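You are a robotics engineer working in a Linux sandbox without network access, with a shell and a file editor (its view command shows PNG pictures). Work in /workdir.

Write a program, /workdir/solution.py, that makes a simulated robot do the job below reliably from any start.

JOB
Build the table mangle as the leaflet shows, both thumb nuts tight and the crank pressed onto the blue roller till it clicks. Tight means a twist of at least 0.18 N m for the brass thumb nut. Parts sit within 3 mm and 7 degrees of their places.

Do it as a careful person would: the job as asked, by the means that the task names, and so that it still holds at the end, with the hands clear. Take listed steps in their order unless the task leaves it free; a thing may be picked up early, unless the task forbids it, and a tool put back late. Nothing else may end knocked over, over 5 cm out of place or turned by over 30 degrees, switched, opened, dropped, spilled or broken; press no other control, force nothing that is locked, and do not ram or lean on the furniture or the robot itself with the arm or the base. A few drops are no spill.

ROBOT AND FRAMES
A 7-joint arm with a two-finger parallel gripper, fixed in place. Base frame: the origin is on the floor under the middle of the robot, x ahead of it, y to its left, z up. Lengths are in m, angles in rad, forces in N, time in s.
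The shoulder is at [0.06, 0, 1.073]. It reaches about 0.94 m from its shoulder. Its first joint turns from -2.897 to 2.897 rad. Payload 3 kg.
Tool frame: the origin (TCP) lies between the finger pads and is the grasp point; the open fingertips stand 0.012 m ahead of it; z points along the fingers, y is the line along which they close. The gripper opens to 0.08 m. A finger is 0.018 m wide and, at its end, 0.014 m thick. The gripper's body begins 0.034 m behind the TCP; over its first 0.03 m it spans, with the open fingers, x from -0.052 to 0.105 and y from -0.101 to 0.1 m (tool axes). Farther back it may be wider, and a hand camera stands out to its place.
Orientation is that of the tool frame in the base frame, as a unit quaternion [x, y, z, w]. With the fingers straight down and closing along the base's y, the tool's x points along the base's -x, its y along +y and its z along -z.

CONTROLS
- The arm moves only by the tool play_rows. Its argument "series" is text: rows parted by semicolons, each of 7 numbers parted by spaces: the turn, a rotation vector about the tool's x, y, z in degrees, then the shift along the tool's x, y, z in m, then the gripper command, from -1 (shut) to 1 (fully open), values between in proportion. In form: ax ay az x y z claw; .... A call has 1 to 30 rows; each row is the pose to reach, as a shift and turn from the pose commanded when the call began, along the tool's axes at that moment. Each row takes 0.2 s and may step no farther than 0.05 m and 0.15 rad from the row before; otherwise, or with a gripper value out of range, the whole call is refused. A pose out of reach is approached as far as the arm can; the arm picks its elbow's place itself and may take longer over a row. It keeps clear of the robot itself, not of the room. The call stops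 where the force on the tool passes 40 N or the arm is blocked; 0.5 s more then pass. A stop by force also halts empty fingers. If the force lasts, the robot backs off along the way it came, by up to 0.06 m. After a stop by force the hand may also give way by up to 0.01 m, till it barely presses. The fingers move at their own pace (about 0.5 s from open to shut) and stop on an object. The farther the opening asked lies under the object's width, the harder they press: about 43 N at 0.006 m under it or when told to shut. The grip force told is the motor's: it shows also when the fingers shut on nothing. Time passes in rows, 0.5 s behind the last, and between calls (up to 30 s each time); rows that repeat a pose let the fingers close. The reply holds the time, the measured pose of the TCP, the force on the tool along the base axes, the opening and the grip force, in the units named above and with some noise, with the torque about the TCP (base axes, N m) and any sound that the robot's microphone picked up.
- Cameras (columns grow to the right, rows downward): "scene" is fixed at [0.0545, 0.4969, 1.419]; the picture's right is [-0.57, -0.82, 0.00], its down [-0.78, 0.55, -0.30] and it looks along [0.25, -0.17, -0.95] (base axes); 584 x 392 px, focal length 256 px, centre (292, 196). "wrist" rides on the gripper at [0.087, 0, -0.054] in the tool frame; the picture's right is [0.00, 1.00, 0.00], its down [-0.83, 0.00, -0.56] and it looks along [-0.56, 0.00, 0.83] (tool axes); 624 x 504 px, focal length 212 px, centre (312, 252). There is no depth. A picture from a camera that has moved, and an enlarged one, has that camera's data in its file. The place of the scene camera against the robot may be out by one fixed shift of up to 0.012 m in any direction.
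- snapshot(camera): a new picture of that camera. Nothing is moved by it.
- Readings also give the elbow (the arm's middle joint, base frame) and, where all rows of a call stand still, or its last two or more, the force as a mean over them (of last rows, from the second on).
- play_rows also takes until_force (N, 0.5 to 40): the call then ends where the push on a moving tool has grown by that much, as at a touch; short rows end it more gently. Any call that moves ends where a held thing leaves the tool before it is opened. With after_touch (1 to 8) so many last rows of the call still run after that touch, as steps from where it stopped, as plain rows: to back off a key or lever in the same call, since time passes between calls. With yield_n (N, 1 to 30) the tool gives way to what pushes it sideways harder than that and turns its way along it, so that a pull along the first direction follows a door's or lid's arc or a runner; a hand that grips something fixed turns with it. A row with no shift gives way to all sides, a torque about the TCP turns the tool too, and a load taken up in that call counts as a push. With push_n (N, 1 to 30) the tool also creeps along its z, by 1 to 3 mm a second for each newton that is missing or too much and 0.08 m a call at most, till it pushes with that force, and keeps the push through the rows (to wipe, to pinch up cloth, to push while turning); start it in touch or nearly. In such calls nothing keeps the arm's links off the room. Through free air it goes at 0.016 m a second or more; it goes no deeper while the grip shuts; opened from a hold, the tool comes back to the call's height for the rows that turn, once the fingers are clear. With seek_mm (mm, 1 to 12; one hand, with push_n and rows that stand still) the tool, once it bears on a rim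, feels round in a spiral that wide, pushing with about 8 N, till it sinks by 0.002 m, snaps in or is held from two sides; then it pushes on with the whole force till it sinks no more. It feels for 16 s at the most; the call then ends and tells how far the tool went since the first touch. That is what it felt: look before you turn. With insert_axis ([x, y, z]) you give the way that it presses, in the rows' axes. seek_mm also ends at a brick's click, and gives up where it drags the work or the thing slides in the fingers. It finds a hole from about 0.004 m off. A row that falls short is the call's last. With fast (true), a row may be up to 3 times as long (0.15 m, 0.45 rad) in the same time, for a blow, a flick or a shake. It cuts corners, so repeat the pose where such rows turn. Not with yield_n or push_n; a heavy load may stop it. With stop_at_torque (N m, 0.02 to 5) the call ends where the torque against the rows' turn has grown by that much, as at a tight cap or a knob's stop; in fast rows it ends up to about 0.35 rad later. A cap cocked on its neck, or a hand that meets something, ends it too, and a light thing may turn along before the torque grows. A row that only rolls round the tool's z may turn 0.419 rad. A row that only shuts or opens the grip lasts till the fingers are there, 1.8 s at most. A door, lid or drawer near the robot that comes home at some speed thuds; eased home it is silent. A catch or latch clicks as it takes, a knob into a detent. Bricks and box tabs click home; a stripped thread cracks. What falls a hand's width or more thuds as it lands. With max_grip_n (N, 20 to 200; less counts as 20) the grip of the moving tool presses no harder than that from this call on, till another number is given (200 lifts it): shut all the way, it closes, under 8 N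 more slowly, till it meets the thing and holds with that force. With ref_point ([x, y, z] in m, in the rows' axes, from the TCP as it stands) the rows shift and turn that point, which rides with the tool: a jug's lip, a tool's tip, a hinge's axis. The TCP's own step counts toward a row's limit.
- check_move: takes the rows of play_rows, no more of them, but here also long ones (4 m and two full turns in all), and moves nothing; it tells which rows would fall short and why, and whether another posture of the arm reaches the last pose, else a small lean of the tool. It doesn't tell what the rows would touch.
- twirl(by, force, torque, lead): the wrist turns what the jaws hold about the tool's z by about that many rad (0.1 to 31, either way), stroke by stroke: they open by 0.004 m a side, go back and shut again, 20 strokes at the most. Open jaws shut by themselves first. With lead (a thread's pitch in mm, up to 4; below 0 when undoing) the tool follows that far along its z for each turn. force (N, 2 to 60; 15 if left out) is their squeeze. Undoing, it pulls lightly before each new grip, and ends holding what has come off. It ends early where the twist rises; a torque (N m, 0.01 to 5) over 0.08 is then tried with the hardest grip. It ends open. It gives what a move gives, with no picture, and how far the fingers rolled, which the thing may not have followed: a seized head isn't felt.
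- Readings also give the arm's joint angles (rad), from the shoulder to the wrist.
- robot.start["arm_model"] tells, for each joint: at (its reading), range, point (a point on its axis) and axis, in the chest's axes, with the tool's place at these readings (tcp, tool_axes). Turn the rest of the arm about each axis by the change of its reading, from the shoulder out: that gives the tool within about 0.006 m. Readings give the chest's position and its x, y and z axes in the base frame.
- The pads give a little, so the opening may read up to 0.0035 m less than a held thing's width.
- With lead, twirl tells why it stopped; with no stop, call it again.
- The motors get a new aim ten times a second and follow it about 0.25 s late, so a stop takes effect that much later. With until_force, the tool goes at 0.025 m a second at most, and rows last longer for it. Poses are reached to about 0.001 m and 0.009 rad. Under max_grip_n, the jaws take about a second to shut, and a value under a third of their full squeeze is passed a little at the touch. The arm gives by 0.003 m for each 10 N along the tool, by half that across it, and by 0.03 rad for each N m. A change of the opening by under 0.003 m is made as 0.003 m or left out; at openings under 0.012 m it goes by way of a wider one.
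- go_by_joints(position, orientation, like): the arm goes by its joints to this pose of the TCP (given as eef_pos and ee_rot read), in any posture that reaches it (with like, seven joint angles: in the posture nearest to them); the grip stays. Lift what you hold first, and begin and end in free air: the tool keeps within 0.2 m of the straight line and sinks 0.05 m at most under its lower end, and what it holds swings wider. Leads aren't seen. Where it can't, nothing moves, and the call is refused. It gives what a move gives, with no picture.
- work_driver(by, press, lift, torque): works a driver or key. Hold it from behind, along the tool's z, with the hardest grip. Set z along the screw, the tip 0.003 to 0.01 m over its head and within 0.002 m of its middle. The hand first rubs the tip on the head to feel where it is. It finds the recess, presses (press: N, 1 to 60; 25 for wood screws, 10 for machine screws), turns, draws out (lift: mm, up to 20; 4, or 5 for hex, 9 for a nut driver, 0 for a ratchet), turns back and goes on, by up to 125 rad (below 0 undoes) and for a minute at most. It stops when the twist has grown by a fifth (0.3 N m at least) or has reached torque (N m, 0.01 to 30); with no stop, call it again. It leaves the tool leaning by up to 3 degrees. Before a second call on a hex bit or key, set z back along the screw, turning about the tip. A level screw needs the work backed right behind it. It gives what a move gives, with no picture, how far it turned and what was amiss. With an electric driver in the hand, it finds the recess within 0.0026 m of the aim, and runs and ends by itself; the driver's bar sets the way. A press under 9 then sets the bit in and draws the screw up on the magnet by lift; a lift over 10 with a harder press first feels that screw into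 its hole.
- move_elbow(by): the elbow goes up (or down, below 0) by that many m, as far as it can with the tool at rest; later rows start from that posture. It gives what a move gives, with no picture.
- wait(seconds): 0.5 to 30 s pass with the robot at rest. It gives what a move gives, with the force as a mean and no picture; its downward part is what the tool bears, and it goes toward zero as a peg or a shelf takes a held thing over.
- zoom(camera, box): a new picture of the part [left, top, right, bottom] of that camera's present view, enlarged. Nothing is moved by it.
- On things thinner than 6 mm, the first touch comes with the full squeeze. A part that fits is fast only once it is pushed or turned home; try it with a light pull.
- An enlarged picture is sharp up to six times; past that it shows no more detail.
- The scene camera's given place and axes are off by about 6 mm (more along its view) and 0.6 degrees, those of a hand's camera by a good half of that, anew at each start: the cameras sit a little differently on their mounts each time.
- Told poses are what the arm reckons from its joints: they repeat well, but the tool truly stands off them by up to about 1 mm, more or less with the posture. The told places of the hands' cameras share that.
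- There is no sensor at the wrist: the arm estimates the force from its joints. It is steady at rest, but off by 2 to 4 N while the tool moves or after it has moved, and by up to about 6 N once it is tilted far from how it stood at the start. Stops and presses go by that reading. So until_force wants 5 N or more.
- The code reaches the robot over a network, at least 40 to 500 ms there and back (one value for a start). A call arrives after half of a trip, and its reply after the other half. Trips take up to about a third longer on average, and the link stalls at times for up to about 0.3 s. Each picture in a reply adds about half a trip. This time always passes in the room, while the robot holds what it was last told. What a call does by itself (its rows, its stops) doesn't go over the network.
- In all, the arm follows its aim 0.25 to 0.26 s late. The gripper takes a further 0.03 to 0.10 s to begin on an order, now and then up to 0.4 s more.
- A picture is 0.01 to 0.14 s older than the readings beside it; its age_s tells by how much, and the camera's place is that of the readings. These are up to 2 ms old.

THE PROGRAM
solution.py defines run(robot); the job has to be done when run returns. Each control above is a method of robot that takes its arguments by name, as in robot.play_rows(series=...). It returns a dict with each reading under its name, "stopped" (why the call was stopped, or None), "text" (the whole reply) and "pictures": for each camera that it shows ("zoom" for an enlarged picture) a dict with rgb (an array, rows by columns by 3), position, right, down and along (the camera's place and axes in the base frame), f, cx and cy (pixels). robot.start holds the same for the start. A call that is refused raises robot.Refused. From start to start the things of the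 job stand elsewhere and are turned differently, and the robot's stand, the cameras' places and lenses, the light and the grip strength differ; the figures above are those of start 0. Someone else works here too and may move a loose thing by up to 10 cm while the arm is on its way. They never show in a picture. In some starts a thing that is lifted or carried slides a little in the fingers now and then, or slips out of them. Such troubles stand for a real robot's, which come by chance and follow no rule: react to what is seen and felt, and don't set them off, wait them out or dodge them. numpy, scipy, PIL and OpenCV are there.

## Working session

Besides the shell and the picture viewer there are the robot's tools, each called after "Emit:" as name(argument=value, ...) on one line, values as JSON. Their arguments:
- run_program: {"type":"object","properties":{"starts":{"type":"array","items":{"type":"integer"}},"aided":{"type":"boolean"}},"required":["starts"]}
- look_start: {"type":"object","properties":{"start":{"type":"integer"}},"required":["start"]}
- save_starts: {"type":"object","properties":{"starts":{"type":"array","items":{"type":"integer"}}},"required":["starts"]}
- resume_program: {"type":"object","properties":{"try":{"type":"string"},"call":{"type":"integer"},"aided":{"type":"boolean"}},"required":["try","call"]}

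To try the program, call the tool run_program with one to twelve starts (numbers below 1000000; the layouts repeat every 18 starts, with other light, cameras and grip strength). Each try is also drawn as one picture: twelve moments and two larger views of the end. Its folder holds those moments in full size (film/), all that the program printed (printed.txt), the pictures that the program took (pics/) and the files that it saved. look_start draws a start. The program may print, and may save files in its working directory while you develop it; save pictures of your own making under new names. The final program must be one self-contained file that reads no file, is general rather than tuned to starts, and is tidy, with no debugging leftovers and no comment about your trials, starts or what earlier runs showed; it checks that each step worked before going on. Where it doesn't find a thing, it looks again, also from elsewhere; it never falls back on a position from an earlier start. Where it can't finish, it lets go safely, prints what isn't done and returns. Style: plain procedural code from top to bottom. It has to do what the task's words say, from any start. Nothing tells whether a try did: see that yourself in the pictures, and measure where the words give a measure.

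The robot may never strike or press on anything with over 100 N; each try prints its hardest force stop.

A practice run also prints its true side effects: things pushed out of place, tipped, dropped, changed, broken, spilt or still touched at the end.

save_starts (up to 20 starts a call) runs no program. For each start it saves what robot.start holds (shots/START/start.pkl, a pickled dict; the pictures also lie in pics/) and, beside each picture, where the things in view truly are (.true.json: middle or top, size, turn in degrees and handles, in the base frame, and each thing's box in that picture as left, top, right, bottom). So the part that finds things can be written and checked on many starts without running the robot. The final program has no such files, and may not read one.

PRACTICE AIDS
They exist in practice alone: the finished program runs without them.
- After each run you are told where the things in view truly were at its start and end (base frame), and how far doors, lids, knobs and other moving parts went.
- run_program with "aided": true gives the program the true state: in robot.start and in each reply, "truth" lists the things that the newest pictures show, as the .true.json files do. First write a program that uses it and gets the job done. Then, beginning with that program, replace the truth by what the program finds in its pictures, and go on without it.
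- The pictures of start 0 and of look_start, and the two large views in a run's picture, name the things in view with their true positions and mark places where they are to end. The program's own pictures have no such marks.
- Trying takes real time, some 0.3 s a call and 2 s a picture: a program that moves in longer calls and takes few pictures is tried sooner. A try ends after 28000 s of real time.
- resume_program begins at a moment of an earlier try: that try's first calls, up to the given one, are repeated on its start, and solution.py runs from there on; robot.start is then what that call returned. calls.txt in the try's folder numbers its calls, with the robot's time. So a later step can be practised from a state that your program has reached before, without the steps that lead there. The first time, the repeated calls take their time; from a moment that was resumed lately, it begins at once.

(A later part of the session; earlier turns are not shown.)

```bash
cd /workdir; cat src/70_grip.py
```

```text
# ---------------------------------------------------------------- taking hold of parts and putting them down

HOVER = 38
STAND_OFF = 10


def around(count):
    return [turn(Z, 180 * k / count)[:3, 0] for k in range(count)]


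def grip_spots(part):
    """Where a part can be gripped from above: (point, line of closing, width, tilts of the tool, cost)."""
    name = part.name
    slight, wide = (0, 8, 16, -8, -16, 26), (0, 10, -10, 15, -15, 25, -25, -30, 35, 46)
    if name == "gutter":
        if part.T[2, 2] < 0:
            return [((x, 0, 4), Y, 55.4, wide, 0) for x in (60, -60, 80, -80)]
        return ([((x, 0, 20), Y, 55.4, slight, abs(x) / 10) for x in (0, 20, -20, 39, -39, 47, -47)]
                + [((x, s * 26.5, 17), Y, 3, slight, 20) for s in ENDS for x in (0, 39, -39)]
                + [((s * 90.5, y, 17), X, 3, wide, 20 + abs(y) / 4) for s in ENDS for y in (0, 12, -12)])
    if name.endswith("roller"):
        return [((x, 0, 0), Y, 38, slight, abs(x) / 5) for x in (0, 12, -12, 22, -22, 31, -31, 47, -47)]
    if name == "top bar":
        return ([((x, 0, 22.5), Y, 13.8, slight, abs(x) / 5) for x in (0, 12, -12, 22, -22, 31, -31)]
                + [((x, 0, 4), Y, 58, slight, 30 + abs(x) / 5) for x in (0, 40, -40)]
                + [((x, s * 24, 4), Z, 7.8, slight, 30 + abs(x) / 5) for s in ENDS for x in (0, 40, -40)])
    if name.endswith("bearing"):
        peg = [((0, 0, 28.7), X, 9, (0, 10, -10, 15, -15), 0)] if name == "black bearing" else []
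        return peg + [((0, y, 7), X, 23, wide, abs(y)) for y in (0, 3, -3)] + [((0, 0, 7), Y, 27.8, wide, 12)]
    if name == "spring":
        return [((0, 0, z), axis, 17.2, wide, cost) for z, cost in ((21, 3), (18, 0), (12, 10)) for axis in around(8)]
    if name == "thumb nut":
        return [((0, 0, 10.5), turn(Z, 15)[:3, :3] @ axis, 25, wide, 0) for axis in around(6)]
    if name == "crank":
        return [((x, 0, 0), Y, 22, tilts, 5 - x + cost) for x in (1, 3, 5)
                for tilts, cost in (((-16, -22, -28), 0), ((0, 16, 22, 28), 25))] + [((48, 58, 0), Y, 18.7, wide, 60)]
    if lean_of(name, part.T) < 30:
        return [((x, 0, 53), Y, 43.8, slight, abs(x) / 5) for x in (0, 30, -30)]
    return [((s * 65, 0, z), X, 16, wide + (-38,), abs(z - 25) / 2) for s in ENDS for z in (25, 14, 8)]


def squared_up(held, point, axis):
    """How a part lies in the hand once the jaws have closed on it along an axis through a point."""
    across = held[:3, :3] @ axis
    spot = apply(held, np.array(point) * MM)
    straight = Rotation.align_vectors([Y * np.sign(across[1])], [across])[0].as_matrix()
    return pose(spot * [1, 0, 1], straight) @ pose(-spot) @ held


def grip_at(part, tool, point, axis, width, cost, back=Z):
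    return SimpleNamespace(tool=tool, point=point, axis=axis, width=width, cost=cost, back=back,
                           held=squared_up(inv(tool) @ part.T, point, axis))


def within_reach(grips):
    """Those grips that the arm reaches, the plainest first. A grip that has failed twice is left out."""
    if not grips:
        return []
    joints, margins = reach_margins([(grip.tool, raised(grip.tool, HOVER), pose(grip.back * HOVER * MM) @ grip.tool)
                                     for grip in grips])
    margins = margins.reshape(-1, 3).min(1)
    for grip, q, margin in zip(grips, joints[::3], margins):
        grip.cost += abs(q[6] - 0.8) + 30 * max(0, 0.2 - margin)
        alike = [T for T in state.failed if distance(grip.tool, T)[0] < 6 and abs(grip.tool[:3, 1] @ T[:3, 1]) > 0.95]
        failures = sum(distance(grip.tool, T)[1] < 12 for T in alike)
        grip.cost += 30 * (len(alike) + failures) if margin > 0.08 and failures < 2 else np.inf
    return sorted((grip for grip in grips if grip.cost < np.inf), key=lambda grip: grip.cost)


def too_low(tool, opening):
    """By how many millimetres the tool has to rise for the fingertips to keep off the ground."""
    tips = apply(tool, hand_shapes(round(opening))[0]["corners"])
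    return max(0, (ground_at(tips, 2) - tips[:, 2]).max() / MM + 2.3)


def top_grips(part):
    """Ways to take a part from above as it lies. The hand may go some way with a slope of the line of closing,
    and may roll a little round a roller. The gutter is best measured with the camera over its nearer end."""
    grips = []
    for point, axis, width, tilts, cost in grip_spots(part):
        across = part.T[:3, :3] @ axis
        slope = 90 - tilt_of(across)
        rolls = (0, 4, -4) if part.name.endswith("roller") else {0, np.clip(slope, -20, 20) * (abs(slope) > 8)}
        if part.name == "spring":
            rolls, tilts = (0,) * int(abs(slope) < 12), (0,) if lean_of(part.name, part.T) < 5 and point[2] > 12 else tilts
        for roll, tilt, side in product(rolls, tilts, (90, -90)):
            if abs(slope - roll) < np.degrees(np.arcsin(min(0.55, 13 / width))):
                upright = pose(apply(part.T, np.array(point) * MM)) @ turn(np.cross(across, Z), roll)
                tool = upright @ pointing_down(heading(across) + side, tilt)
                rise = too_low(tool, width + (24 if roll else 6))
                awkward = cost + abs(tilt) / 4 + abs(roll) / 2 + abs(slope - roll) / 3 + 4 * max(0, rise - 10)
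                if part.name == "gutter" and (part.T[:3, :3] @ point) @ tool[:3, 0] < 0:
                    awkward += 8
                back = -tool[:3, 2] if part.name == "feed shelf" else upright[:3, 2]
                grips.append(grip_at(part, raised(tool, rise), point, axis, width, awkward, back))
    return within_reach(grips)


def leg_grips(shelf):
    """Ways to take the feed shelf by a leg, from the side: in its place the rollers leave no room above it."""
    grips = []
    for side, end, (yaw, z) in product(TWO_WAYS, ENDS, ((25, 29), (12, 27), (0, 26))):
        leg = side @ shift(end * 65, 0, z)
        held_at = leg @ turn(Z, end * yaw) @ shift(y=-6) @ pointing_down(90, 62)
        tool = shelf.T @ held_at
        if tilt_of(-tool[:3, 2]) < 68 and not too_low(tool, 36):
            grips.append(grip_at(shelf, tool, leg[:3, 3] / MM, held_at[:3, 1], 16, 25 - yaw, -tool[:3, 2]))
    return within_reach(grips)


def pick_room(part, grip):
    """Sets how far the jaws open for a grip, and gives the hand's clearance on the way in to it.
    A grip from which the part does not show well counts as tighter."""
    tools = [pose(grip.back * mm * MM) @ grip.tool for mm in (0, 6, 12, 21, 30, HOVER)]
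    options = []
    for play in 7, 4:
        opening = grip.width + 2 * play
        own = [least_room(hand_shapes(round(opening))[1], tool, placed([part])) for tool in tools]
        around_it = [hand_room(tool, opening, part) for tool in tools[:1] + tools[2::3]]
        options.append((min(play, *around_it, 0.6 + 1.2 * min(own[1:])) * (own[0] >= 0), opening))
    room, grip.opening = max(options)
    if room < 1:
        return 0
    if least_room(hand_shapes(round(grip.width))[1], grip.tool, standing(part)) < 0.5 or not approachable(tools[-1]):
        return 0
    return max(min(room, 2), room - 8 * (1 - in_sight(some_points(part), grip.tool, part)))


def best_of(options, room_for, enough):
    """The option with the least cost, where each millimetre of room short of enough costs dearly."""
    best, least = None, np.inf
    for option in sorted(options, key=lambda option: option.cost):
        if option.cost >= least:
            break
        room = room_for(option)
        cost = option.cost + 6 * max(0, enough - room)
        if room > 1 and cost < least:
            best, least = option, cost
    return best


def seat_for(held, width, step, play=0.08):
    """The step's place, among its like turns, that leaves the hand most room and the joints some play; and that room."""
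    best = None, -1
    backs = [pose(-step.way * step.depth * share * MM) for share in (0, 0.5, 1)]
    backs += [pose((step.side * mm - step.way * STAND_OFF) * MM) @ backs[-1] for mm in (15, 30) if step.aside]
    tools = [[state.frame @ back @ seat @ inv(held) for back in backs] for seat in step.seats]
    joints, margins = reach_margins(tools)
    for seat, path, q, margin in zip(step.seats, tools, joints[::len(backs)], margins.reshape(-1, len(backs))):
        if margin.min() > play and tilt_of(-path[0][:3, 2]) < step.lean:
            room = min(hand_room(tool, width + 6) for tool in path)
            room = min(room, 12) * min(1, 0.5 + 2 * margin.min()) - 0.1 * abs(q[6] - 0.8)
            best = max(best, (seat, room), key=lambda option: option[1])
    return best


def plan_grip(part, step):
    """A grip in which the part can be put in its place."""
    def room_for(grip):
        room = pick_room(part, grip)
        return min(room + 4, seat_for(grip.held, grip.width, step)[1]) if room > 1.5 else 0

    if part.name == "feed shelf":
        return best_of(leg_grips(part), room_for, 9)
    if lean_of(part.name, part.T) < (5 if part.name in SMALL else 10):
        return best_of(top_grips(part), room_for, 9)
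    return None


def way_down(name, held, width):
    """How to hold the tool to set a held part down on the origin, and what that costs: mainly the lean left over.
    The feed shelf would topple from a lean, so it is laid on its side where it cannot be stood up."""
    options = []
    for tilt, roll in product(range(-64, 65, 2), (0, 16, -16) if name == "top bar" else (0,)):
        tool = turn(X, roll) @ pointing_down(0, tilt)
        corners = apply(tool @ held, SHAPES[name]["corners"])
        tool = pose(-np.r_[apply(tool @ held, middle_of(name))[:2], corners[:, 2].min()]) @ tool
        fall = max(0, 1 - apply(tool, hand_shapes(round(width + 10))[1]["corners"])[:, 2].min() / MM,
                   3 - apply(tool, PALM["corners"])[:, 2].min() / MM)
        lean = lean_of(name, tool @ held)
        if name == "feed shelf" and lean > 5:
            lean = 15 + abs(lean - SHELF_ON_SIDE)
        options.append((lean + 4 * fall + abs(tilt) / 20, raised(tool, fall)))
    return min(options, key=lambda option: option[0])


def plan_shift(part):
    """A grip in which the part can be set down elsewhere, as upright as may be."""
    grips = top_grips(part)
    for grip in grips:
        grip.cost += 1.5 * way_down(part.name, grip.held, grip.width)[0]
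    return best_of(grips, lambda grip: pick_room(part, grip), 4)


def check_again(part):
    """A last look from close by, unless a neighbour hides the part. Sets its pose right and tells by how much,
    or forgets it where it is no longer there."""
    if in_sight(some_points(part), state.tool, part) < 0.5:
        return np.eye(4)
    view = photo(extent(part.name, part.T), 5)
    belief = trust((1.5, 1.5, 0.1 if part.name == "spring" else 0.7), (0.5, 0.5, 2))
    T, share, _ = fit(SHAPES[part.name], part.T, [view], belief, screens=standing(part))
    log('hover fit %.2f' % share, g6(T, part.T)); show(view, part.name, T)  # dev
    if share < 0.45 or distance(T, part.T)[0] > 4:
        state.loose.remove(part)
        raise Trouble("the %s is no longer where it was" % part.name)
    moved, part.T = T @ inv(part.T), T
    return moved


def look_in_hand():
    """Measures how the part lies between the fingers. Once seen there it is taken to stay so,
    unless the picture clearly shows that it has swung about the line of closing, or else that it has slid."""
    held = state.held
    doubt = trust(0.05, 0.1) if held.seen else trust((1, 1, 0.2), (0.2, 0.2, 1))
    view = photo(extent(held.name, state.tool @ held.T), 16 if held.name in LARGE else 8)
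    shape, screens = SHAPES[held.name], standing()
    free, reaches = trust((2, 0.2, 2), (0.6, 2, 0.6), view.tool), (3, 2, 1.5, 1, 0.7, 0.5)
    T, share, _ = fit(shape, view.tool @ held.T, [view], doubt, reaches[1:], screens)
    guesses = [view.tool @ turn(Y, a) @ held.T for a in ((-3, -1.5, 1.5, 3) if held.seen else (0,))]
    if held.name == "black bearing" and held.width < 12:
        guesses += [view.tool @ held.T @ turn(Z, a) for a in (-16, -12, -8, -4, 4, 8, 12, 16)]
    swung = best_fit(shape, guesses, [view], doubt, reaches[1:], screens)
    log('swung %.2f/%.2f' % (share, swung[1]), g6(inv(view.tool) @ swung[0], held.T))  # dev
    if swung[1] > share + 0.06:
        T, share, _ = swung
    for along, down, swings in ((-3, 0, 3), (0, 3), (-8, 0, 8)), (range(-10, 11, 4), (0, 4, 8, 12), range(-60, 61, 10)):
        guesses = [view.tool @ shift(x, 0, z) @ turn(Y, a) @ held.T for x in along for z in down for a in swings]
        if len(guesses) > 20:
            guesses = sorted(guesses, key=lambda guess: -fit(shape, guess, [view], free, (3, 2))[1])[:8]
        slid = best_fit(shape, guesses, [view], free, reaches, screens)
        log('in hand %.2f/%.2f w %.1f' % (share, slid[1], state.width), g6(inv(view.tool) @ T, held.T), g6(inv(view.tool) @ slid[0], held.T))  # dev
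        if slid[1] > share + 0.14:
            T, share, _ = slid
        if share > 0.55:
            break
    show(view, held.name, T)  # dev
    if share < 0.35:
        raise Trouble("the %s does not lie in the hand as it should" % held.name)
    held.T, held.seen = inv(view.tool) @ T, True


def close_on(tool, back, width):
    """Feels the open hand in to a pose and shuts it on something of that width."""
    state.way_back = back, state.aim
    move(pose(back * (HOVER - 8) * MM) @ tool, step=15)
    left = feel(tool, -back, 8, HOVER)
    if left > 5:
        state.unfound = None
        raise Trouble("the fingers met something on their way in")
    if state.reply["stopped"]:
        move(pose(back * 1.5 * MM) @ state.aim)
    opening = state.opening
    set_opening(0)
    log('gripped w %.1f of %.1f F' % (state.width, width), state.force.round(1), g6(state.tool, tool))  # dev
    if not -4 < state.width - width < 2.5:
        set_opening(opening)
        state.unfound = None
        raise Trouble("the jaws did not close on the part as they should")


def pick(part, grip):
    log('grip', part.name, np.round(grip.point), grip.axis, 'tilt %.0f' % np.degrees(np.arcsin(grip.tool[2, 0])), grip.opening)  # dev
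    state.opening = grip.opening
    state.failed.append(grip.tool)
    travel(pose(grip.back * HOVER * MM) @ grip.tool, [grip.tool, raised(grip.tool, 1.5 * HOVER)])
    close_on(check_again(part) @ grip.tool, grip.back, grip.width)
    state.failed.clear()
    state.loose.remove(part)
    state.held = SimpleNamespace(name=part.name, width=grip.width, mishaps=0, seen=False,
                                 T=squared_up(inv(state.tool) @ part.T, grip.point, grip.axis))
    state.way_back = Z, raised(state.aim, HOVER)
    if in_sight(some_points(part), state.tool) > 0.7:
        look_in_hand()
    draw_back()


def let_go(play=3):
    """Opens the jaws a little; gives the part as it was left."""
    held, state.held = state.held, None
    part = Part(held.name, state.tool @ held.T)
    set_opening(held.width + 2 * play)
    return part


def levelled(name, T):
    """A part as it comes to rest on the board when it is let go in a pose."""
    T = right_way_up(name, T)
    rolls = (0, 180) if name == "crank" else (0, *TOPPLED.get(name, ()))
    up = min(((T @ turn(X, -roll))[:3, 2] for roll in rolls), key=tilt_of)
    R = Rotation.align_vectors([Z], [up])[0].as_matrix() if tilt_of(up) < 45 else np.eye(3)
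    return resting(name, pose(R=R) @ T, apply(T, middle_of(name)))


def free_places(held):
    """Tool poses that set the held part down on a free spot of the board, the handiest first."""
    drop = way_down(held.name, held.T, held.width)[1]
    spots = apply(state.board, box(range(-350, 420, 30), range(-240, 0, 30), (0,)) * MM)
    taken = np.vstack([apply(T, shape["skin"][::5]) for shape, T in standing()])
    room = np.array([np.linalg.norm(taken[:, :2] - spot[:2], axis=1).min() / MM for spot in spots])
    tools = np.array([pose(spot) @ turn(Z, yaw) @ drop for spot in spots[room > 40] for yaw in range(0, 360, 30)])
    joints, margins = reach_margins(tools)
    costs = (np.linalg.norm(tools[:, :2, 3] - state.aim[:2, 3], axis=1) / MM / 8 + 5 * np.abs(joints[:, 6] - 0.8)
             - 100 * np.minimum(margins, 0.35) - np.repeat(np.minimum(room[room > 40], 40 + 1.3 * radius_of(held.name)), 12))
    return [tools[k] for k in np.argsort(costs) if margins[k] > 0.1]


def spot_for(held):
    """Where to set the held part down: if it can be, so that it can be taken to its place from there."""
    step = next(step for step in STEPS if step.name == held.name)
    hand = [PALM, hand_shapes(round(held.width + 10))[1]]
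    fair = []
    for tool in free_places(held):
        part = Part(held.name, levelled(held.name, tool @ held.T))
        if (all(distance(tool, failed)[0] > 50 for failed in state.failed)
                and ground_at(extent(part.name, part.T)).min() == state.board[2, 3] and in_reach(raised(tool, 2 * HOVER))
                and least_room(SHAPES[part.name], part.T, standing()) > 18
                and all(least_room(shape, tool, standing()) > 10 for shape in hand) and approachable(raised(tool, 20))
                and keeps_clear(raised(tool, 160), [raised(tool, 20)], 7)):
            state.loose.append(part)
            handy = plan_grip(part, step)
            state.loose.remove(part)
            if handy:
                return tool
            fair.append(tool)
            if len(fair) > 40:
                break
    if not fair:
        raise Trouble("there is no free spot for the %s" % held.name)
    return fair[0]


def set_down_at(tool):
    """Lowers the held part toward a pose of the tool till it stands, and leaves it there."""
    state.way_back = Z, state.aim
    if feel(tool, -Z, 7, HOVER) > 4:
        state.unfound = None
    part = let_go(5)
    state.loose.append(Part(part.name, levelled(part.name, part.T)))
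    back_out(HOVER)


def put_down():
    tool = spot_for(state.held)
    log('put down', state.held.name, on_board(tool[:3, 3]), 'tilt %.0f' % np.degrees(np.arcsin(tool[2, 0])), 'lean %.0f' % lean_of(state.held.name, tool @ state.held.T))  # dev
    state.failed.append(tool)
    travel(raised(tool, 20), [tool, tool @ shift(z=-HOVER)])
    state.failed.clear()
    set_down_at(tool)


def in_the_way(part):
    """A neighbour without which the part could be taken."""
    others = [other for other in state.loose if other is not part]
    for other in sorted(others, key=lambda other: np.linalg.norm(centre_of(other) - centre_of(part)))[:5]:
        state.loose.remove(other)
        grip = plan_shift(part)
        state.loose.append(other)
        if grip and plan_shift(other):
            return other
    raise Trouble("the hand cannot get at the %s" % part.name)


def shelf_in_mind(part):
    """The feed shelf is tall and tippy: before the hand goes down near it, it is looked at. Tells whether it is there."""
    return all(locate(other) for other in list(state.loose) if other is not part and other.name == "feed shelf"
               and np.linalg.norm(centre_of(other) - centre_of(part)) < 0.32)


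def fetch(step):
    """Finds a part for the step and takes it; one that lies badly, or is in the way, is first set down elsewhere."""
    for _ in range(6):
        if missing() != state.unfound or all(part.name != step.name for part in state.loose):
            survey()
        parts = [part for part in state.loose if part.name == step.name]
        if not parts:
            raise Trouble("no %s was found" % step.name)
        part = min(parts, key=lambda part: (lean_of(part.name, part.T) // 5, -on_board(centre_of(part))[0]))
        if not (locate(part) and shelf_in_mind(part)):
            continue
        if grip := plan_grip(part, step):
            return pick(part, grip)
        if not (grip := plan_shift(part)):
            part = in_the_way(part)
            grip = locate(part) and plan_shift(part)
        if grip:
            pick(part, grip)
            put_down()
    raise Trouble("the %s could not be laid handy" % step.name)
```

```bash
cd /workdir; cat src/65_survey.py; cat dev/lg.sh; grep -n "=====\|TROUBLE\|END" runs/049_start133/log.txt | tail -30
```

```text
# ---------------------------------------------------------------- keeping track of the loose parts

def radius_of(name):
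    return np.linalg.norm(np.diff(SHAPES[name]["span"], axis=0)) / 2 / MM


def centre_of(part):
    return apply(part.T, middle_of(part.name))


def lean_of(name, T):
    """Degrees by which a part leans out of the way that it usually lies."""
    if name.endswith("roller"):
        return abs(tilt_of(T[:3, 0]) - 90)
    lean = tilt_of(T[:3, 2])
    return min(lean, 180 - lean) if name in ("spring", "crank") else lean


def lies_flat(part):
    lean = lean_of(part.name, part.T)
    return lean < 10 or part.name == "spring" and lean > 88


def right_way_up(name, T):
    """A spring is the same from both ends."""
    return T @ shift(z=24) @ turn(X, 180) if name == "spring" and T[2, 2] < 0 else T


def missing():
    """The names of the parts whose whereabouts are not known."""
    names = [step.name for step in STEPS]
    for part in state.built + state.loose + [state.held] * bool(state.held):
        names.remove(part.name)
    return names


def at_heights(name, T, view, heights):
    """Poses that look alike in a view: the part higher or lower on its line of sight."""
    ray = apply(T, middle_of(name)) - view.camera[:3, 3]
    return [pose(ray / ray[2] * mm * MM) @ T for mm in heights]


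def has_room(name, T, but):
    """Whether a part could lie there: not in another part and not sunk in the ground."""
    return least_room(SHAPES[name], T, ground()[:2] + standing(but)[:-1]) > -3.5


def plausible(part, views, but):
    return max(in_sight(some_points(part), view.tool, but) for view in views) > 0.5 and has_room(part.name, part.T, but)


def usual_guesses(name, spot, window, view):
    """Poses of a part that lies as it is wont to; a spring is tried a step lower and higher too."""
    heights = (0, -BOARD_HEIGHT, BOARD_HEIGHT) if name == "spring" else (0,)
    return [T for _, guess in guess_near(name, usual_turns(name), spot, window, view, 4)
            for T in at_heights(name, guess, view, heights)]


def odd_guesses(name, spot, window, views, but):
    """Poses of a part that has tumbled, or leans on something."""
    guesses = []
    for view, lift in product(views, (-BASE_HEIGHT, 0, BASE_HEIGHT) if name in LARGE else (0,)):
        hits = [T for _, T in guess_near(name, all_turns(name), spot, window, view, 80, lift)]
        if name not in (*LARGE, "spring"):
            fits = [fit(SHAPES[name], T, [view], trust((6, 6, 3), 8), (3, 2.5, 2, 1.5, 1)) for T in hits]
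            hits = [T for T, _, _ in sorted(fits, key=lambda result: -result[1])]
        free = ([T for T in at_heights(name, hit, view, (0, -4, 4, -8, 8)) if has_room(name, T, but)] for hit in hits)
        guesses += chain(*islice(filter(None, free), 5))
    return guesses


def best_match(names, spot, views, but=None):
    """Which of the named parts lies near a spot, and how, with the share of it that the views bear out."""
    best, most = None, 0.5
    for odd, name in product((False, True), names):
        window = 16 if but or name in SMALL else 40
        if not odd:
            guesses = usual_guesses(name, spot, window, views[0]) + ([but.T] if but else [])
        elif most < (0.78 if name in SMALL else 0.62) or not lies_flat(best):
            guesses = odd_guesses(name, spot, window, views, but)
        else:
            continue
        T, edges, colour = refine(name, guesses, views, standing(but))
        if T is not None: log('   %s %s e%.2f c%.2f lean %.0f' % (name, odd, edges, colour, lean_of(name, T)), plausible(Part(name, T), views, but))  # dev
        lead = ODD_LEAD * (2 if name == "spring" else 1) if odd and best and lies_flat(best) else 0
        if edges * colour > most + lead and plausible(Part(name, T), views, but):
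            best, most = Part(name, right_way_up(name, T)), edges * colour
    seen_log(best, most, spot, views)  # dev
    return best, most


def locate(part):
    """Measures how a loose part lies, from a second side if need be. Tells whether it is there, or else forgets it."""
    views = [None]
    for _ in range(2):
        if not (views := look_at(centre_of(part), radius_of(part.name) + 10, part, views[0])):
            break
        match, score = best_match([part.name], centre_of(part), views, part)
        if score > 0.58:
            part.T = match.T
            return True
    state.loose.remove(part)
    return False


def frame_in(views, reaches, belief=trust((6, 6, 0.7), (0.1, 0.1, 3))):
    """The frame's pose as the views show it, and the share of its edges that they bear out."""
    return fit(FRAME, state.frame, views, belief, reaches, placed(state.built + state.loose))[:2]


def follow_frame():
    """The frame stands loose on the board. Looks at the whole of it; if it has slid, so has all that is in it."""
    tools = [state.frame @ turn(Z, yaw) @ shift(15, 0, 290) @ pointing_down(0) for yaw in (-90, -150, -30, 90)]
    tool = next((tool for tool in tools if in_reach(tool)), tools[0])
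    belief, screens = trust((20, 20, 0.5), (0.05, 0.05, 8)), placed(state.built + state.loose)
    if state.held:
        screens.append((SHAPES[state.held.name], tool @ state.held.T))
        eye = (tool @ CAMERA)[:3, 3]
        if len(seen_edges(FRAME, state.frame, eye, screens[-1:])) < 0.6 * len(seen_edges(FRAME, state.frame, eye)):
            return
    travel(tool)
    for margin in 12, 120:
        view = photo(apply(state.frame, FRAME["corners"]), margin)
        guesses = [state.frame @ turn(Z, yaw) for yaw in range(-margin // 4, margin // 4 + 1, 3)]
        guesses = [state.frame] + [T for _, T in search(ROUGH_FRAME, guesses, view, 2, margin, 3)]
        T, share, _ = best_fit(FRAME, guesses, [view], belief, (6, 4, 3, 2, 1.5, 1), screens)
        log('whole frame %.2f' % share, g6(inv(state.frame) @ T, np.eye(4))); show(view, FRAME, T)  # dev
        if share > 0.5:
            break
    else:
        raise Trouble("the mangle's frame does not show where it stood")
    slid = at_height(pose(T[:3, 3]) @ turn(Z, heading(T[:, 0])), state.frame[2, 3]) @ inv(state.frame)
    ends = apply(state.frame, box((-UPRIGHT_X, UPRIGHT_X), (0,), (0,)) * MM)
    if np.abs(apply(slid, ends) - ends).max() > 1.5 * MM:
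        log('FRAME MOVED %.2f' % share, g6(inv(state.board) @ slid @ state.frame, np.eye(4)))  # dev
        state.frame = slid @ state.frame
        for part in state.built:
            part.T = slid @ part.T


def still_there(part, views):
    views = sorted(views, key=lambda view: np.linalg.norm(project(view, centre_of(part)) - WRIST_SIZE / 2))[:1]
    T, edges, colour = refine(part.name, [part.T], views, standing(part))
    log('   still', part.name, '%.2f %.2f' % (edges, colour), '%.1f' % distance(T, part.T)[0])  # dev
    return edges * min(colour / 0.75, 1) > 0.4 and distance(T, part.T)[0] < 7


def look_into(spot, wanted):
    """Goes close to a spot, to see whether one of the wanted parts lies there."""
    names = [name for name in dict.fromkeys(wanted) if spot.tints[name] > (0.15 if name == "black bearing" else 0.24)]
    large = [name for name in names if name in LARGE and spot.length > 60]
    small = [name for name in names if name not in LARGE]
    log('spot', on_board(spot.place).round(), 'len %.0f area %.0f' % (spot.length, spot.area), large, small)  # dev
    for names, radius in (large, 135), (small, 70 if "crank" in small else 36):
        views = names and look_at(spot.place, radius)
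        match, score = best_match(names, spot.place, views) if views else (None, 0)
        if match:
            return match, score
    return None, 0


def look_under(shelf, wanted):
    """Looks in from the side under the feed shelf, which can hide a small part."""
    names = [name for name in dict.fromkeys(wanted) if name in SMALL]
    views = names and look_at(apply(shelf.T, 8 * MM * Z), 55)
    places = apply(shelf.T, box((-36, -12, 12, 36), (-12, 12), (8,)) * MM) if views else ()
    return max([(None, 0)] + [best_match(names, place, views) for place in places], key=lambda match: match[1])


def survey():
    """Looks over the whole board for the missing parts, each time from a little elsewhere,
    and goes close to whatever lies there unexplained."""
    state.opening = FULL_OPENING
    views = survey_views((0, -70, 70)[state.surveys % 3])
    state.surveys += 1
    state.grey = np.median([board_colour(view) for view in views], axis=0)
    keep_views(views, 'wide')  # dev
    frame, share = frame_in(views[1:2], (9, 7, 5, 4, 3, 3))
    log('frame in survey %.2f' % share, g6(frame, state.frame))  # dev
    if share < 0.4 or distance(frame, state.frame)[0] > 4:
        follow_frame()
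    state.loose = [part for part in state.loose if still_there(part, views)]
    for part in large_parts(views, [name for name in missing() if name in LARGE], placed(state.built + state.loose)):
        state.loose.append(part)
        if state.surveys > 1:
            locate(part)
    log('survey, large done; missing', missing())  # dev
    tried, doubtful = [], []
    while missing() and len(tried) < 24:
        spot = next((spot for spot in stray_spots(views, placed(state.built + state.loose))
                     if all(np.linalg.norm(spot.place - place) > 10 * MM for place in tried)), None)
        if spot is None:
            break
        tried.append(spot.place)
        match, score = look_into(spot, missing())
        if match:
            (state.loose if score > 0.68 else doubtful).append(match)
    for shelf in [part for part in state.loose if part.name == "feed shelf"]:
        match, score = look_under(shelf, missing())
        if match:
            doubtful.insert(0 if score > 0.68 else len(doubtful), match)
    for match in doubtful:
        if match.name in missing() and least_room(SHAPES[match.name], match.T, placed(state.loose)) > -3:
            state.loose.append(match)
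    state.unfound = missing()
    log('survey done; missing', missing())  # dev
#!/bin/sh
# usage: lg.sh rundir first last : log lines of calls first..last without the noise
awk -v a=${2:-0} -v b=${3:-99999} '{n=substr($1,2)+0} n>=a&&n<=b' /workdir/runs/$1/log.txt | grep -v "^\[[0-9]*\]    \(still\|brass\|black\|spring\|thumb\|crank\|gutter\|plain\|blue\|top\|feed\)\|CHECKPOINT\|TEXT stops so far: [0-9]*, the hardest at [0-9]* N$\|TEXT stopped in row [0-9]*: the force on the tool changed" | sed 's/stopped in row .*tool  /STOP /' | cut -c1-${4:-170}
6:[12] ===== 0 gutter
87:[94] ===== 1 brass bearing
110:[129] ===== 2 brass bearing
129:[160] ===== 3 plain roller
149:[196] ===== 4 blue roller
167:[230] ===== 5 black bearing
200:[278] ===== 6 black bearing
225:[315] ===== 7 spring
247:[349] ===== 8 spring
260:[366] TROUBLE the spring has slipped out of the fingers
305:[430] ===== 9 top bar
326:[469] ===== 10 thumb nut
351:[516] ===== 11 thumb nut
374:[563] ===== 12 crank
395:[598] ===== 13 feed shelf
466:[739] END ['the feed shelf may not sit in its place'] cpu 348 t 1619.8
```

```bash
cd /workdir; sh dev/lg.sh 049_start133 598 740 200; ls runs/049_start133 | grep -i "sits\|close" | tail -30
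```

```text
[598] SITS crank 0.50 [-1.2  0.6  0.2] 0.6 truth [ -1.7 -25.4 -29. ] T90 frame [-0.3 -0.   0.1]
[598] ===== 13 feed shelf
[602] match feed shelf 0.87 [-230. -181.   28.] lean 0 truth feed shelf T0 [ 0.1  0.2 -0.6]
[602] grip feed shelf [-65.   0.  27.] [ 0.98 -0.21  0.  ] tilt 62 30
[604] hover fit 0.97 [ 0.6 -0.3  0.1 -0.1 -0.1  0. ]
[606] feel 30.0 left -1.2 F [ 1.4  0.3 -2.1] None [-0.4  0.6 -1.6 -0.1  0.1  0. ]
[607] gripped w 15.0 of 16.0 F [ 1.5  0.4 -1.8] [ 0.6  0.4 -1.6  0.1  0.1  0.1]
[608] swung 0.96/0.96 [-0.3  0.2  0.1  0.3 -0.  -0.2]
[608] in hand 0.96/0.96 w 15.0 [-0.3  0.2  0.1  0.3 -0.  -0.2] [-0.5 -0.   0.6  0.4  0.3 -0.1]
[609] seat room 11.8
[613] swung 0.96/0.96 [-0.7 -0.  -0.4  0.2 -1.3 -0.1]
[613] in hand 0.96/0.96 w 15.0 [ 0.  -0.   0.   0.  -0.2 -0.1] [-0.3 -0.  -0.3  0.2 -0.8 -0.2]
[614] frame here 0.90 [ 0.3 -0.3  0.7  0.   0.  -0. ]
[620] feel 48.0 left -0.6 F [-1.4 -0.9 -1.4] None [-0.   0.6  0.  -0.3 -0.1 -0.1]
[621] frame here 0.87 [ 0.2 -0.4  0.8  0.  -0.  -0. ]
[625] feel 30.1 left 8.1 F [-2.3  1.6  2.3] STOP [-1.2 -1.   8.1  0.  -1.2 -0.2]
[626] feel 8.1 left 6.9 F [-2.6  1.   1.8] STOP [-1.1 -0.9  6.9 -0.1 -1.8 -0.3]
[629] feel 11.9 left 4.9 F [-1.4  1.9  0.3] STOP [-1.  -0.   4.9  0.2 -0.8 -0.1]
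[630] feel 4.9 left 4.9 F [-1.4  1.4  0.1] STOP [-0.9 -0.1  4.9  0.2 -0.6  0.1]
[633] feel 9.2 left 5.1 F [-0.9  0.7  3.7] STOP [-0.3  1.   5.1  0.3 -1.  -0. ]
[634] feel 5.1 left 3.4 F [0.  0.9 2.4] STOP [-0.3  0.8  3.4  0.2 -1.7 -0.1]
[634] WENT IN feed shelf 2 [0. 1. 0.] tool x [0.1 0.5 0.9]
[641] SITS feed shelf 0.43 [-0.5  0.6  6.2] 1.5 truth [-2.3  2.9 12.1] T5 frame [0.1 0.1 0.4]
[645] SITS feed shelf 0.51 [-0.5 -0.5  3.7] 1.2 truth [-2.3  2.9 12.1] T5 frame [0.7 0.1 0.2]
[651] frame in survey 0.52 [-0.2 -0.  -0.3  0.  -0.  -0.2]
[651]    large feed shelf 0.41 [196.  40.  39.]
[655] match None 0.50 [196.  40.  39.] None truth crank T90 [ 39.2 -42.8 -22.1]
[659] match None 0.50 [196.  40.  39.] None truth crank T90 [ 39.2 -42.8 -22.1]
[659] survey, large done; missing ['feed shelf']
[659] spot [159.   7.   8.] len 67 area 968 ['feed shelf'] []
[663] match None 0.50 [159.   7.   8.] None truth crank T90 [  6.8  -4.7 -53.3]
[663] spot [-42. -50.  20.] len 192 area 529 ['feed shelf'] []
[667] match None 0.50 [-42. -50.  20.] None truth feed shelf T5 [  0.4  40.5 -32.3]
[667] spot [180.   6.   8.] len 36 area 188 [] []
[667] spot [136.   6.   8.] len 44 area 113 [] []
[667] spot [ 27. -53.  20.] len 56 area 101 [] []
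[667] spot [-15. -60.  20.] len 31 area 57 [] []
[667] spot [-78. -45.  20.] len 29 area 45 [] []
[667] survey done; missing ['feed shelf']
[671] SITS blue roller 0.90 [-2.   0.6 -1.2] 0.3 truth [-1.9  0.2 -0. ] T90 frame [0.2 0.  0.7]
[671] CENTRE blue roller [-2.05  0.63 -1.24]
[674] feel 30.0 left -0.4 F [0.2 1.5 0.1] None [ 0.1 -0.1 -0.5 -0.2 -0.  -0.4]
[675] gripped w 21.3 of 22.0 F [ 0.5  1.8 -0.1] [-0.1  0.  -0.  -0.   0.2 -0.4]
[685] SITS blue roller 0.87 [ 0.6  0.5 -1. ] 0.2 truth [ 0.1  0.2 -0. ] T90 frame [ 0.1 -0.1  0.5]
[690] SITS gutter 0.87 [-0.2  0.6 -0. ] 0.8 truth [-1.2  1.   1. ] T0 frame [0.1 0.1 0.2]
[694] SITS brass bearing 0.96 [-0.6  0.2  0.4] 0.8 truth [-0.2  0.1 -0.9] T0 frame [-0.1 -0.1  0. ]
[698] SITS brass bearing 0.93 [ 0.3  0.2 -0.7] 1.5 truth [ 0.8  0.9 -0.9] T0 frame [-0.1  0.2  0.6]
[702] SITS plain roller 0.87 [ 0.4 -0.1 -0.3] 0.2 truth [ 0.8  0.  -0. ] T90 frame [ 0.1 -0.1 -0.1]
[706] SITS blue roller 0.86 [ 0.5  0.3 -0.6] 0.1 truth [ 0.1  0.2 -0. ] T90 frame [ 0.1  0.1 -0.2]
[710] SITS black bearing 0.91 [ 1.  -1.3 -1.3] 4.1 truth [ 0.8 -0.8 -0. ] T5 frame [-0.1 -0.   0.3]
[714] SITS black bearing 0.94 [-0.5 -0.6 -0.8] 5.1 truth [-0.1 -0.1  0. ] T5 frame [0.2 0.1 0.9]
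[718] SITS top bar 0.85 [-0.2  0.3  1.4] 0.6 truth [-0.2  0.   0. ] T0 frame [ 0.4 -0.4 -0.4]
[722] SITS thumb nut 0.97 [-0.6 -0.4  0.8] 0.3 truth [ 0.4  0.2 -0. ] T0 frame [ 0.9 -0.2  0.1]
[726] SITS thumb nut 0.97 [0.  0.1 0. ] 0.7 truth [ 0.2 -0.1  0. ] T0 frame [ 0.3 -0.1  1.3]
[730] SITS crank 0.78 [0.3 0.1 0.3] 0.1 truth [  0.4 -28.3 -28. ] T90 frame [0.5 0.1 0.8]
[734] SITS feed shelf 0.42 [ 1.  -0.4  0.3] 1.8 truth [-2.3  2.9 12.1] T5 frame [0.1 0.1 0.3]
[738] SITS feed shelf 0.50 [-1.3  1.8  6.3] 2.4 truth [-2.3  2.9 12.1] T5 frame [-0.1  0.1  0.7]
[739] END ['the feed shelf may not sit in its place'] cpu 348 t 1619.8
close667_1.json
close667_1.png
sits349_0.json
sits349_0.png
sits349_1.json
sits349_1.png
sits430_0.json
sits430_0.png
sits430_1.json
sits430_1.png
sits598_0.json
sits598_0.png
sits598_1.json
sits598_1.png
sits641_0.json
sits641_0.png
sits641_1.json
sits641_1.png
sits645_0.json
sits645_0.png
sits645_1.json
sits645_1.png
sits734_0.json
sits734_0.png
sits734_1.json
sits734_1.png
sits738_0.json
sits738_0.png
sits738_1.json
sits738_1.png
```

```bash
cd /workdir; cat src/40_see.py src/45_frame.py
```

```text
# ---------------------------------------------------------------- pictures, and fitting shapes to their edges

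WRIST_SIZE = np.array([624, 504])


@cache
def hand_shapes(opening):
    pads, fingers = hand_solids(opening)
    return make_shape(pads, 0.8), make_shape(fingers, 2.5)


def as_view(picture):
    """A picture with its camera's pose; for the hand's camera that is set right by the measured mount."""
    axes = Rotation.from_matrix(np.c_[picture["right"], picture["down"], picture["along"]]).as_matrix()
    told = pose(picture["position"], axes)
    tool = told @ inv(CAMERA)
    pads, fingers = hand_shapes(round(state.width, 1))
    return SimpleNamespace(rgb=picture["rgb"], soft=cv2.GaussianBlur(picture["rgb"].astype(np.float32), (0, 0), 0.8),
                           told=told, camera=told @ state.mount, tool=tool, f=picture["f"], pads=pads,
                           centre=np.array([picture["cx"], picture["cy"]]), screens=[(fingers, tool), (BODY, tool)])


def project(view, points):
    Q = apply(inv(view.camera), points)
    return Q[..., :2] / np.maximum(Q[..., 2:], 0.01) * view.f + view.centre


def rays_to_height(view, pixels, z):
    """Where the pixels' rays meet the level z."""
    flat = (np.asarray(pixels) - view.centre) / view.f
    ray = np.concatenate([flat, np.ones_like(flat[..., :1])], -1) @ view.camera[:3, :3].T
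    return view.camera[:3, 3] + ray * (z - view.camera[2, 3]) / np.minimum(ray[..., 2:], -0.02)


def sample(image, pixels):
    at = (pixels - 0.5).astype(np.float32)
    return cv2.remap(image, at[..., 0], at[..., 1], cv2.INTER_LINEAR, borderMode=cv2.BORDER_REPLICATE)


def inside(view, pixels, border=4):
    return ((pixels > border) & (pixels < np.array(view.rgb.shape[1::-1]) - border)).all(-1)


def photo(points, margin=8):
    """A picture of the hand's camera, enlarged so that it just holds the points and a margin in millimetres."""
    Q = apply(inv(state.tool @ CAMERA @ state.mount), np.reshape(points, (-1, 3)))
    scale = state.focal / np.maximum(Q[:, 2:], 0.03)
    pixels = Q[:, :2] * scale + WRIST_SIZE / 2
    low = np.clip((pixels - margin * MM * scale).min(0), 0, WRIST_SIZE)
    high = np.clip((pixels + margin * MM * scale).max(0), 0, WRIST_SIZE)
    half = WRIST_SIZE / 2 * np.clip(((high - low) / WRIST_SIZE).max(), 1 / 6, 0.95)
    middle = np.clip((low + high) / 2, half, WRIST_SIZE - half)
    reply = state.robot.zoom(camera="wrist", box=[int(round(v)) for v in (*(middle - half), *(middle + half))])
    return as_view(reply["pictures"]["zoom"])


def edge_points(shape, T, view, screens):
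    """The shape's edge points that show: in the camera's frame, in pixels, and their normals in the picture."""
    index = seen_edges(shape, T, view.camera[:3, 3], screens)
    to_camera = inv(view.camera) @ T
    Q = apply(to_camera, shape["p"][index])
    flat = Q[:, :2] / np.maximum(Q[:, 2:], 0.01)
    along = shape["along"][index] @ to_camera[:3, :3].T
    normal = unit(along[:, :2] - flat * along[:, 2:])[:, ::-1] * [-1, 1]
    pixels = flat * view.f + view.centre
    keep = inside(view, pixels) & (Q[:, 2] > 0.02)
    return Q[keep], pixels[keep], normal[keep]


def nearest_edges(view, pixels, normal, reach):
    """How many pixels along its normal each point lies from a picture edge, and that edge's contrast."""
    steps = np.arange(-reach - 2, reach + 3)
    across = pixels[:, None] + steps[None, :, None] * normal[:, None]
    sideways = normal[:, None, ::-1] * [-1, 1]
    profile = sum(sample(view.soft, across + k * sideways) for k in (-2, 0, 2)) / 3
    slope = np.linalg.norm(profile[:, 2:] - profile[:, :-2], axis=2) / 2
    before, here, after = slope[:, :-2], slope[:, 1:-1], slope[:, 2:]
    contrast = ((here >= before) & (here > after)) * here / (profile[:, 2:-2].mean(2) + 25)
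    best = (np.minimum(contrast, 0.15) * np.exp(-0.5 * (steps[2:-2] / (0.6 * reach)) ** 2)).argmax(1)
    pick = np.arange(len(best)), best
    between = 0.5 * (before - after)[pick] / np.minimum((before - 2 * here + after)[pick], -1e-6)
    return steps[2:-2][best] + np.clip(between, -0.5, 0.5), contrast[pick]


def trust(mm, degrees, axes=np.eye(3)):
    """The weight of a belief about a pose that holds to so many millimetres and degrees along the axes."""
    spread = np.r_[np.broadcast_to(mm, 3) * MM, np.radians(np.broadcast_to(degrees, 3))]
    both_axes = np.kron(np.eye(2), axes[:3, :3])
    return both_axes @ np.diag(spread ** -2.0) @ both_axes.T


def fit(shape, T, views, belief, reaches=(3, 2, 1.5, 1, 0.7, 0.5), screens=(), anchor=None):
    """Draws a shape onto the edges in the views, searching so many millimetres round it in turn.
    Gives the pose, the share of the shape's edge points that lie on a picture edge, and the pose's weight."""
    anchor = T if anchor is None else anchor
    for reach_mm in reaches:
        H, b, hits = np.zeros((6, 6)), np.zeros(6), [np.zeros(5)]
        for view in views:
            Q, pixels, normal = edge_points(shape, T, view, [*view.screens, *screens])
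            if len(Q) < 5:
                continue
            per_mm = view.f * MM / np.median(Q[:, 2])
            reach = max(3, int(reach_mm * per_mm))
            offset, contrast = nearest_edges(view, pixels, normal, reach)
            rate = np.c_[normal, -(normal * Q[:, :2]).sum(1) / Q[:, 2]] * (view.f / Q[:, 2:]) @ view.camera[:3, :3].T
            J = np.c_[rate, np.cross(apply(view.camera, Q) - T[:3, 3], rate)]
            weight = np.clip((contrast - 0.01) / 0.04, 0, 1) / (1 + (offset / (0.4 * reach)) ** 2) / 4
            H += J.T @ (J * weight[:, None])
            b += J.T @ (weight * offset)
            hits.append(np.clip((contrast - 0.015) / 0.03, 0, 1) * (np.abs(offset) < max(1.3, 0.4 * per_mm)))
        T = nudge(T, np.linalg.solve(H + belief, b + belief @ gap(anchor, T)))
    return T, np.concatenate(hits).mean(), H


def best_fit(shape, guesses, views, belief, reaches, screens=()):
    return max((fit(shape, T, views, belief, reaches, screens) for T in guesses), key=lambda result: result[1])


def silhouette(view, shape, T):
    mask = np.zeros(view.rgb.shape[:2], np.uint8)
    for solid in shape["solids"]:
        pixels = np.clip(project(view, apply(T, solid)) - 0.5, -4000, 4000)
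        cv2.fillConvexPoly(mask, cv2.convexHull(np.int32(pixels * 8)), 1, shift=3)
    return mask


def edge_maps(view, shrink):
    """For eight directions of an edge's normal, how surely one lies at each pixel of the shrunk picture."""
    small = cv2.resize(view.rgb.astype(np.float32), None, fx=1 / shrink, fy=1 / shrink, interpolation=cv2.INTER_AREA)
    small = cv2.GaussianBlur(small, (0, 0), 0.8)
    down, right = np.gradient(small, axis=(0, 1))
    a = np.arange(8)[:, None, None, None] * np.pi / 8
    slope = np.linalg.norm(np.cos(a) * right + np.sin(a) * down, axis=3)
    return np.clip((slope / (small.mean(2) + 25) - 0.02) / 0.08, 0, 1) * (slope / (slope.max(0) + 1e-6)) ** 6


def search(shape, guesses, view, cell, window, keep, tint=None):
    """Slides each guess over the picture, in steps of cell and by up to window millimetres; gives the best few as
    (score, pose). With a tint, the pixels of the right colour, the shape's first solid has to lie on those."""
    middle, body = shape["corners"].mean(0), shape["solids"][0]
    core = 0.3 * body.mean(0) + 0.7 * body[::1 + len(body) // 12]
    if not guesses:
        return []
    per_mm = view.f * MM / np.median([apply(inv(view.camera) @ T, middle)[2] for T in guesses[::7]])
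    shrink = max(1, cell * per_mm)
    reach = int(window * per_mm / shrink) + 1
    maps = edge_maps(view, shrink)
    tint = np.ones_like(maps[0]) if tint is None else cv2.resize(np.float32(tint), maps.shape[:0:-1])
    maps = np.pad([*maps, tint], ((0, 0), (reach + 1,) * 2, (reach + 1,) * 2)).astype(np.float32)
    slides = np.mgrid[-reach:reach + 1, -reach:reach + 1].reshape(2, -1).T

    def slid(layers, pixels):
        column, row = (pixels / shrink).astype(int).T + reach + 1
        at = np.ravel_multi_index((layers, row, column), maps.shape, mode="clip")
        return maps.take(at[:, None] + slides @ [1, maps.shape[2]], mode="clip").mean(0)

    found = []
    for T in guesses:
        _, pixels, normal = edge_points(shape, T, view, ())
        if len(pixels) < 20:
            continue
        some = np.linspace(0, len(pixels) - 1, min(len(pixels), 90)).astype(int)
        direction = np.round(np.arctan2(normal[some, 1], normal[some, 0]) * 8 / np.pi).astype(int) % 8
        scores = slid(direction, pixels[some]) * (0.2 + 0.8 * slid(8, project(view, apply(T, core))))
        centre = apply(T, middle)
        moved = rays_to_height(view, project(view, centre) + slides[scores.argmax()] * shrink, centre[2])
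        found.append((scores.max(), pose(moved - centre) @ T))
    return sorted(found, key=lambda item: -item[0])[:keep]

# ---------------------------------------------------------------- finding the frame and measuring the camera's mount

def red_patches(view, size):
    """The pixels that have the frame's red all round them."""
    r, g, b = np.moveaxis(view.soft + 8, -1, 0)
    red = (r > 1.55 * g) & (np.abs(g - b) < 0.3 * (r - g))
    return cv2.erode(red.astype(np.uint8), np.ones((size, size), np.uint8)) > 0


def bench_heading(pictures):
    """In which direction from the shoulder the red parts lie, going by the first pictures."""
    points = [state.tool[:3, 3]]
    for view in map(as_view, pictures.values()):
        pixels = np.argwhere(red_patches(view, 3))[:, ::-1]
        points += list(rays_to_height(view, pixels, state.shoulder[2] - 0.32))
    return np.mean(np.percentile([heading(point - state.shoulder) for point in points], (2, 70)))


def frame_guesses(view):
    """Poses that the frame may have, going by the largest red patches in a view from well above it."""
    rows, columns = np.nonzero(red_patches(view, 13))
    cells, counts = np.unique(np.c_[columns, rows] // 36, axis=0, return_counts=True)
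    seeds = (cells[np.argsort(-counts)[:8]] + 0.5) * 36
    return [pose(rays_to_height(view, seed, view.camera[2, 3] - depth)) @ turn(Z, yaw)
            for seed in seeds for depth in (0.41, 0.45, 0.49) for yaw in range(0, 360, 8)]


def adjust_mount(frame_fits, pad_fits):
    """Sets the camera's mount and the frame's pose so that all the fits, each a (view, pose, weight), agree."""
    terms = []
    for fits, doubt in (frame_fits, trust(0.5, 0.08)), (pad_fits, trust(0.1, 0.5)):
        for view, T, H in fits:
            weight = np.linalg.inv(np.linalg.inv(H + trust(50, 20)) + np.linalg.inv(doubt))
            terms.append((view, inv(view.camera) @ T, np.linalg.cholesky(weight).T, fits is pad_fits))

    def misses(d):
        mount, frame = nudge(np.eye(4), d[:6]), nudge(state.frame, d[6:])
        rows = [root @ gap(view.told @ mount @ seen, view.tool if pads else frame) for view, seen, root, pads in terms]
        return np.concatenate(rows + [np.sqrt(trust(4, 0.5)) @ d[:6], frame[:2, 2] / np.radians(0.02)])

    d = least_squares(misses, np.zeros(12), x_scale=MM).x
    state.mount, state.frame = nudge(np.eye(4), d[:6]), nudge(state.frame, d[6:])
    return misses(d)


def calibrate(frame_views, pad_views):
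    """Measures the mount from views of the frame and of the finger pads; gives the worst share of edges found."""
    frame_fits, pad_fits = [], []
    for wide in True, True, True, False, False:
        shares = []
        for fits, views in (frame_fits, frame_views), (pad_fits, pad_views):
            fits.clear()
            for view in views:
                view.camera = view.told @ state.mount
                if views is frame_views:
                    shape, middle, offsets = FRAME, state.frame, box((-4, 4), (-4, 4), (0,))
                    belief, reaches = trust(10, 2), (8, 6, 4, 3, 2, 1.5, 1)[0 if wide else 4:]
                else:
                    view.screens = []
                    shape, middle, offsets = view.pads, view.tool, box((-3, 3), (-2, 0, 2), range(-8, 9, 2))
                    belief, reaches = trust(3, 0.5), (2, 1.5, 1, 0.7, 0.5, 0.3)[0 if wide else 3:]
                guesses = [middle] + [middle @ shift(*offset) for offset in offsets if wide]
                T, share, H = best_fit(shape, guesses, [view], belief, reaches)
                fits.append((view, T, H))
                shares.append(share)
            misses = adjust_mount(frame_fits, pad_fits)
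        log('calibrated', np.round(shares, 2), 'chi %.0f' % (misses ** 2).sum(), g6(state.mount, np.eye(4))) if not wide else None  # dev
    return min(shares)
```

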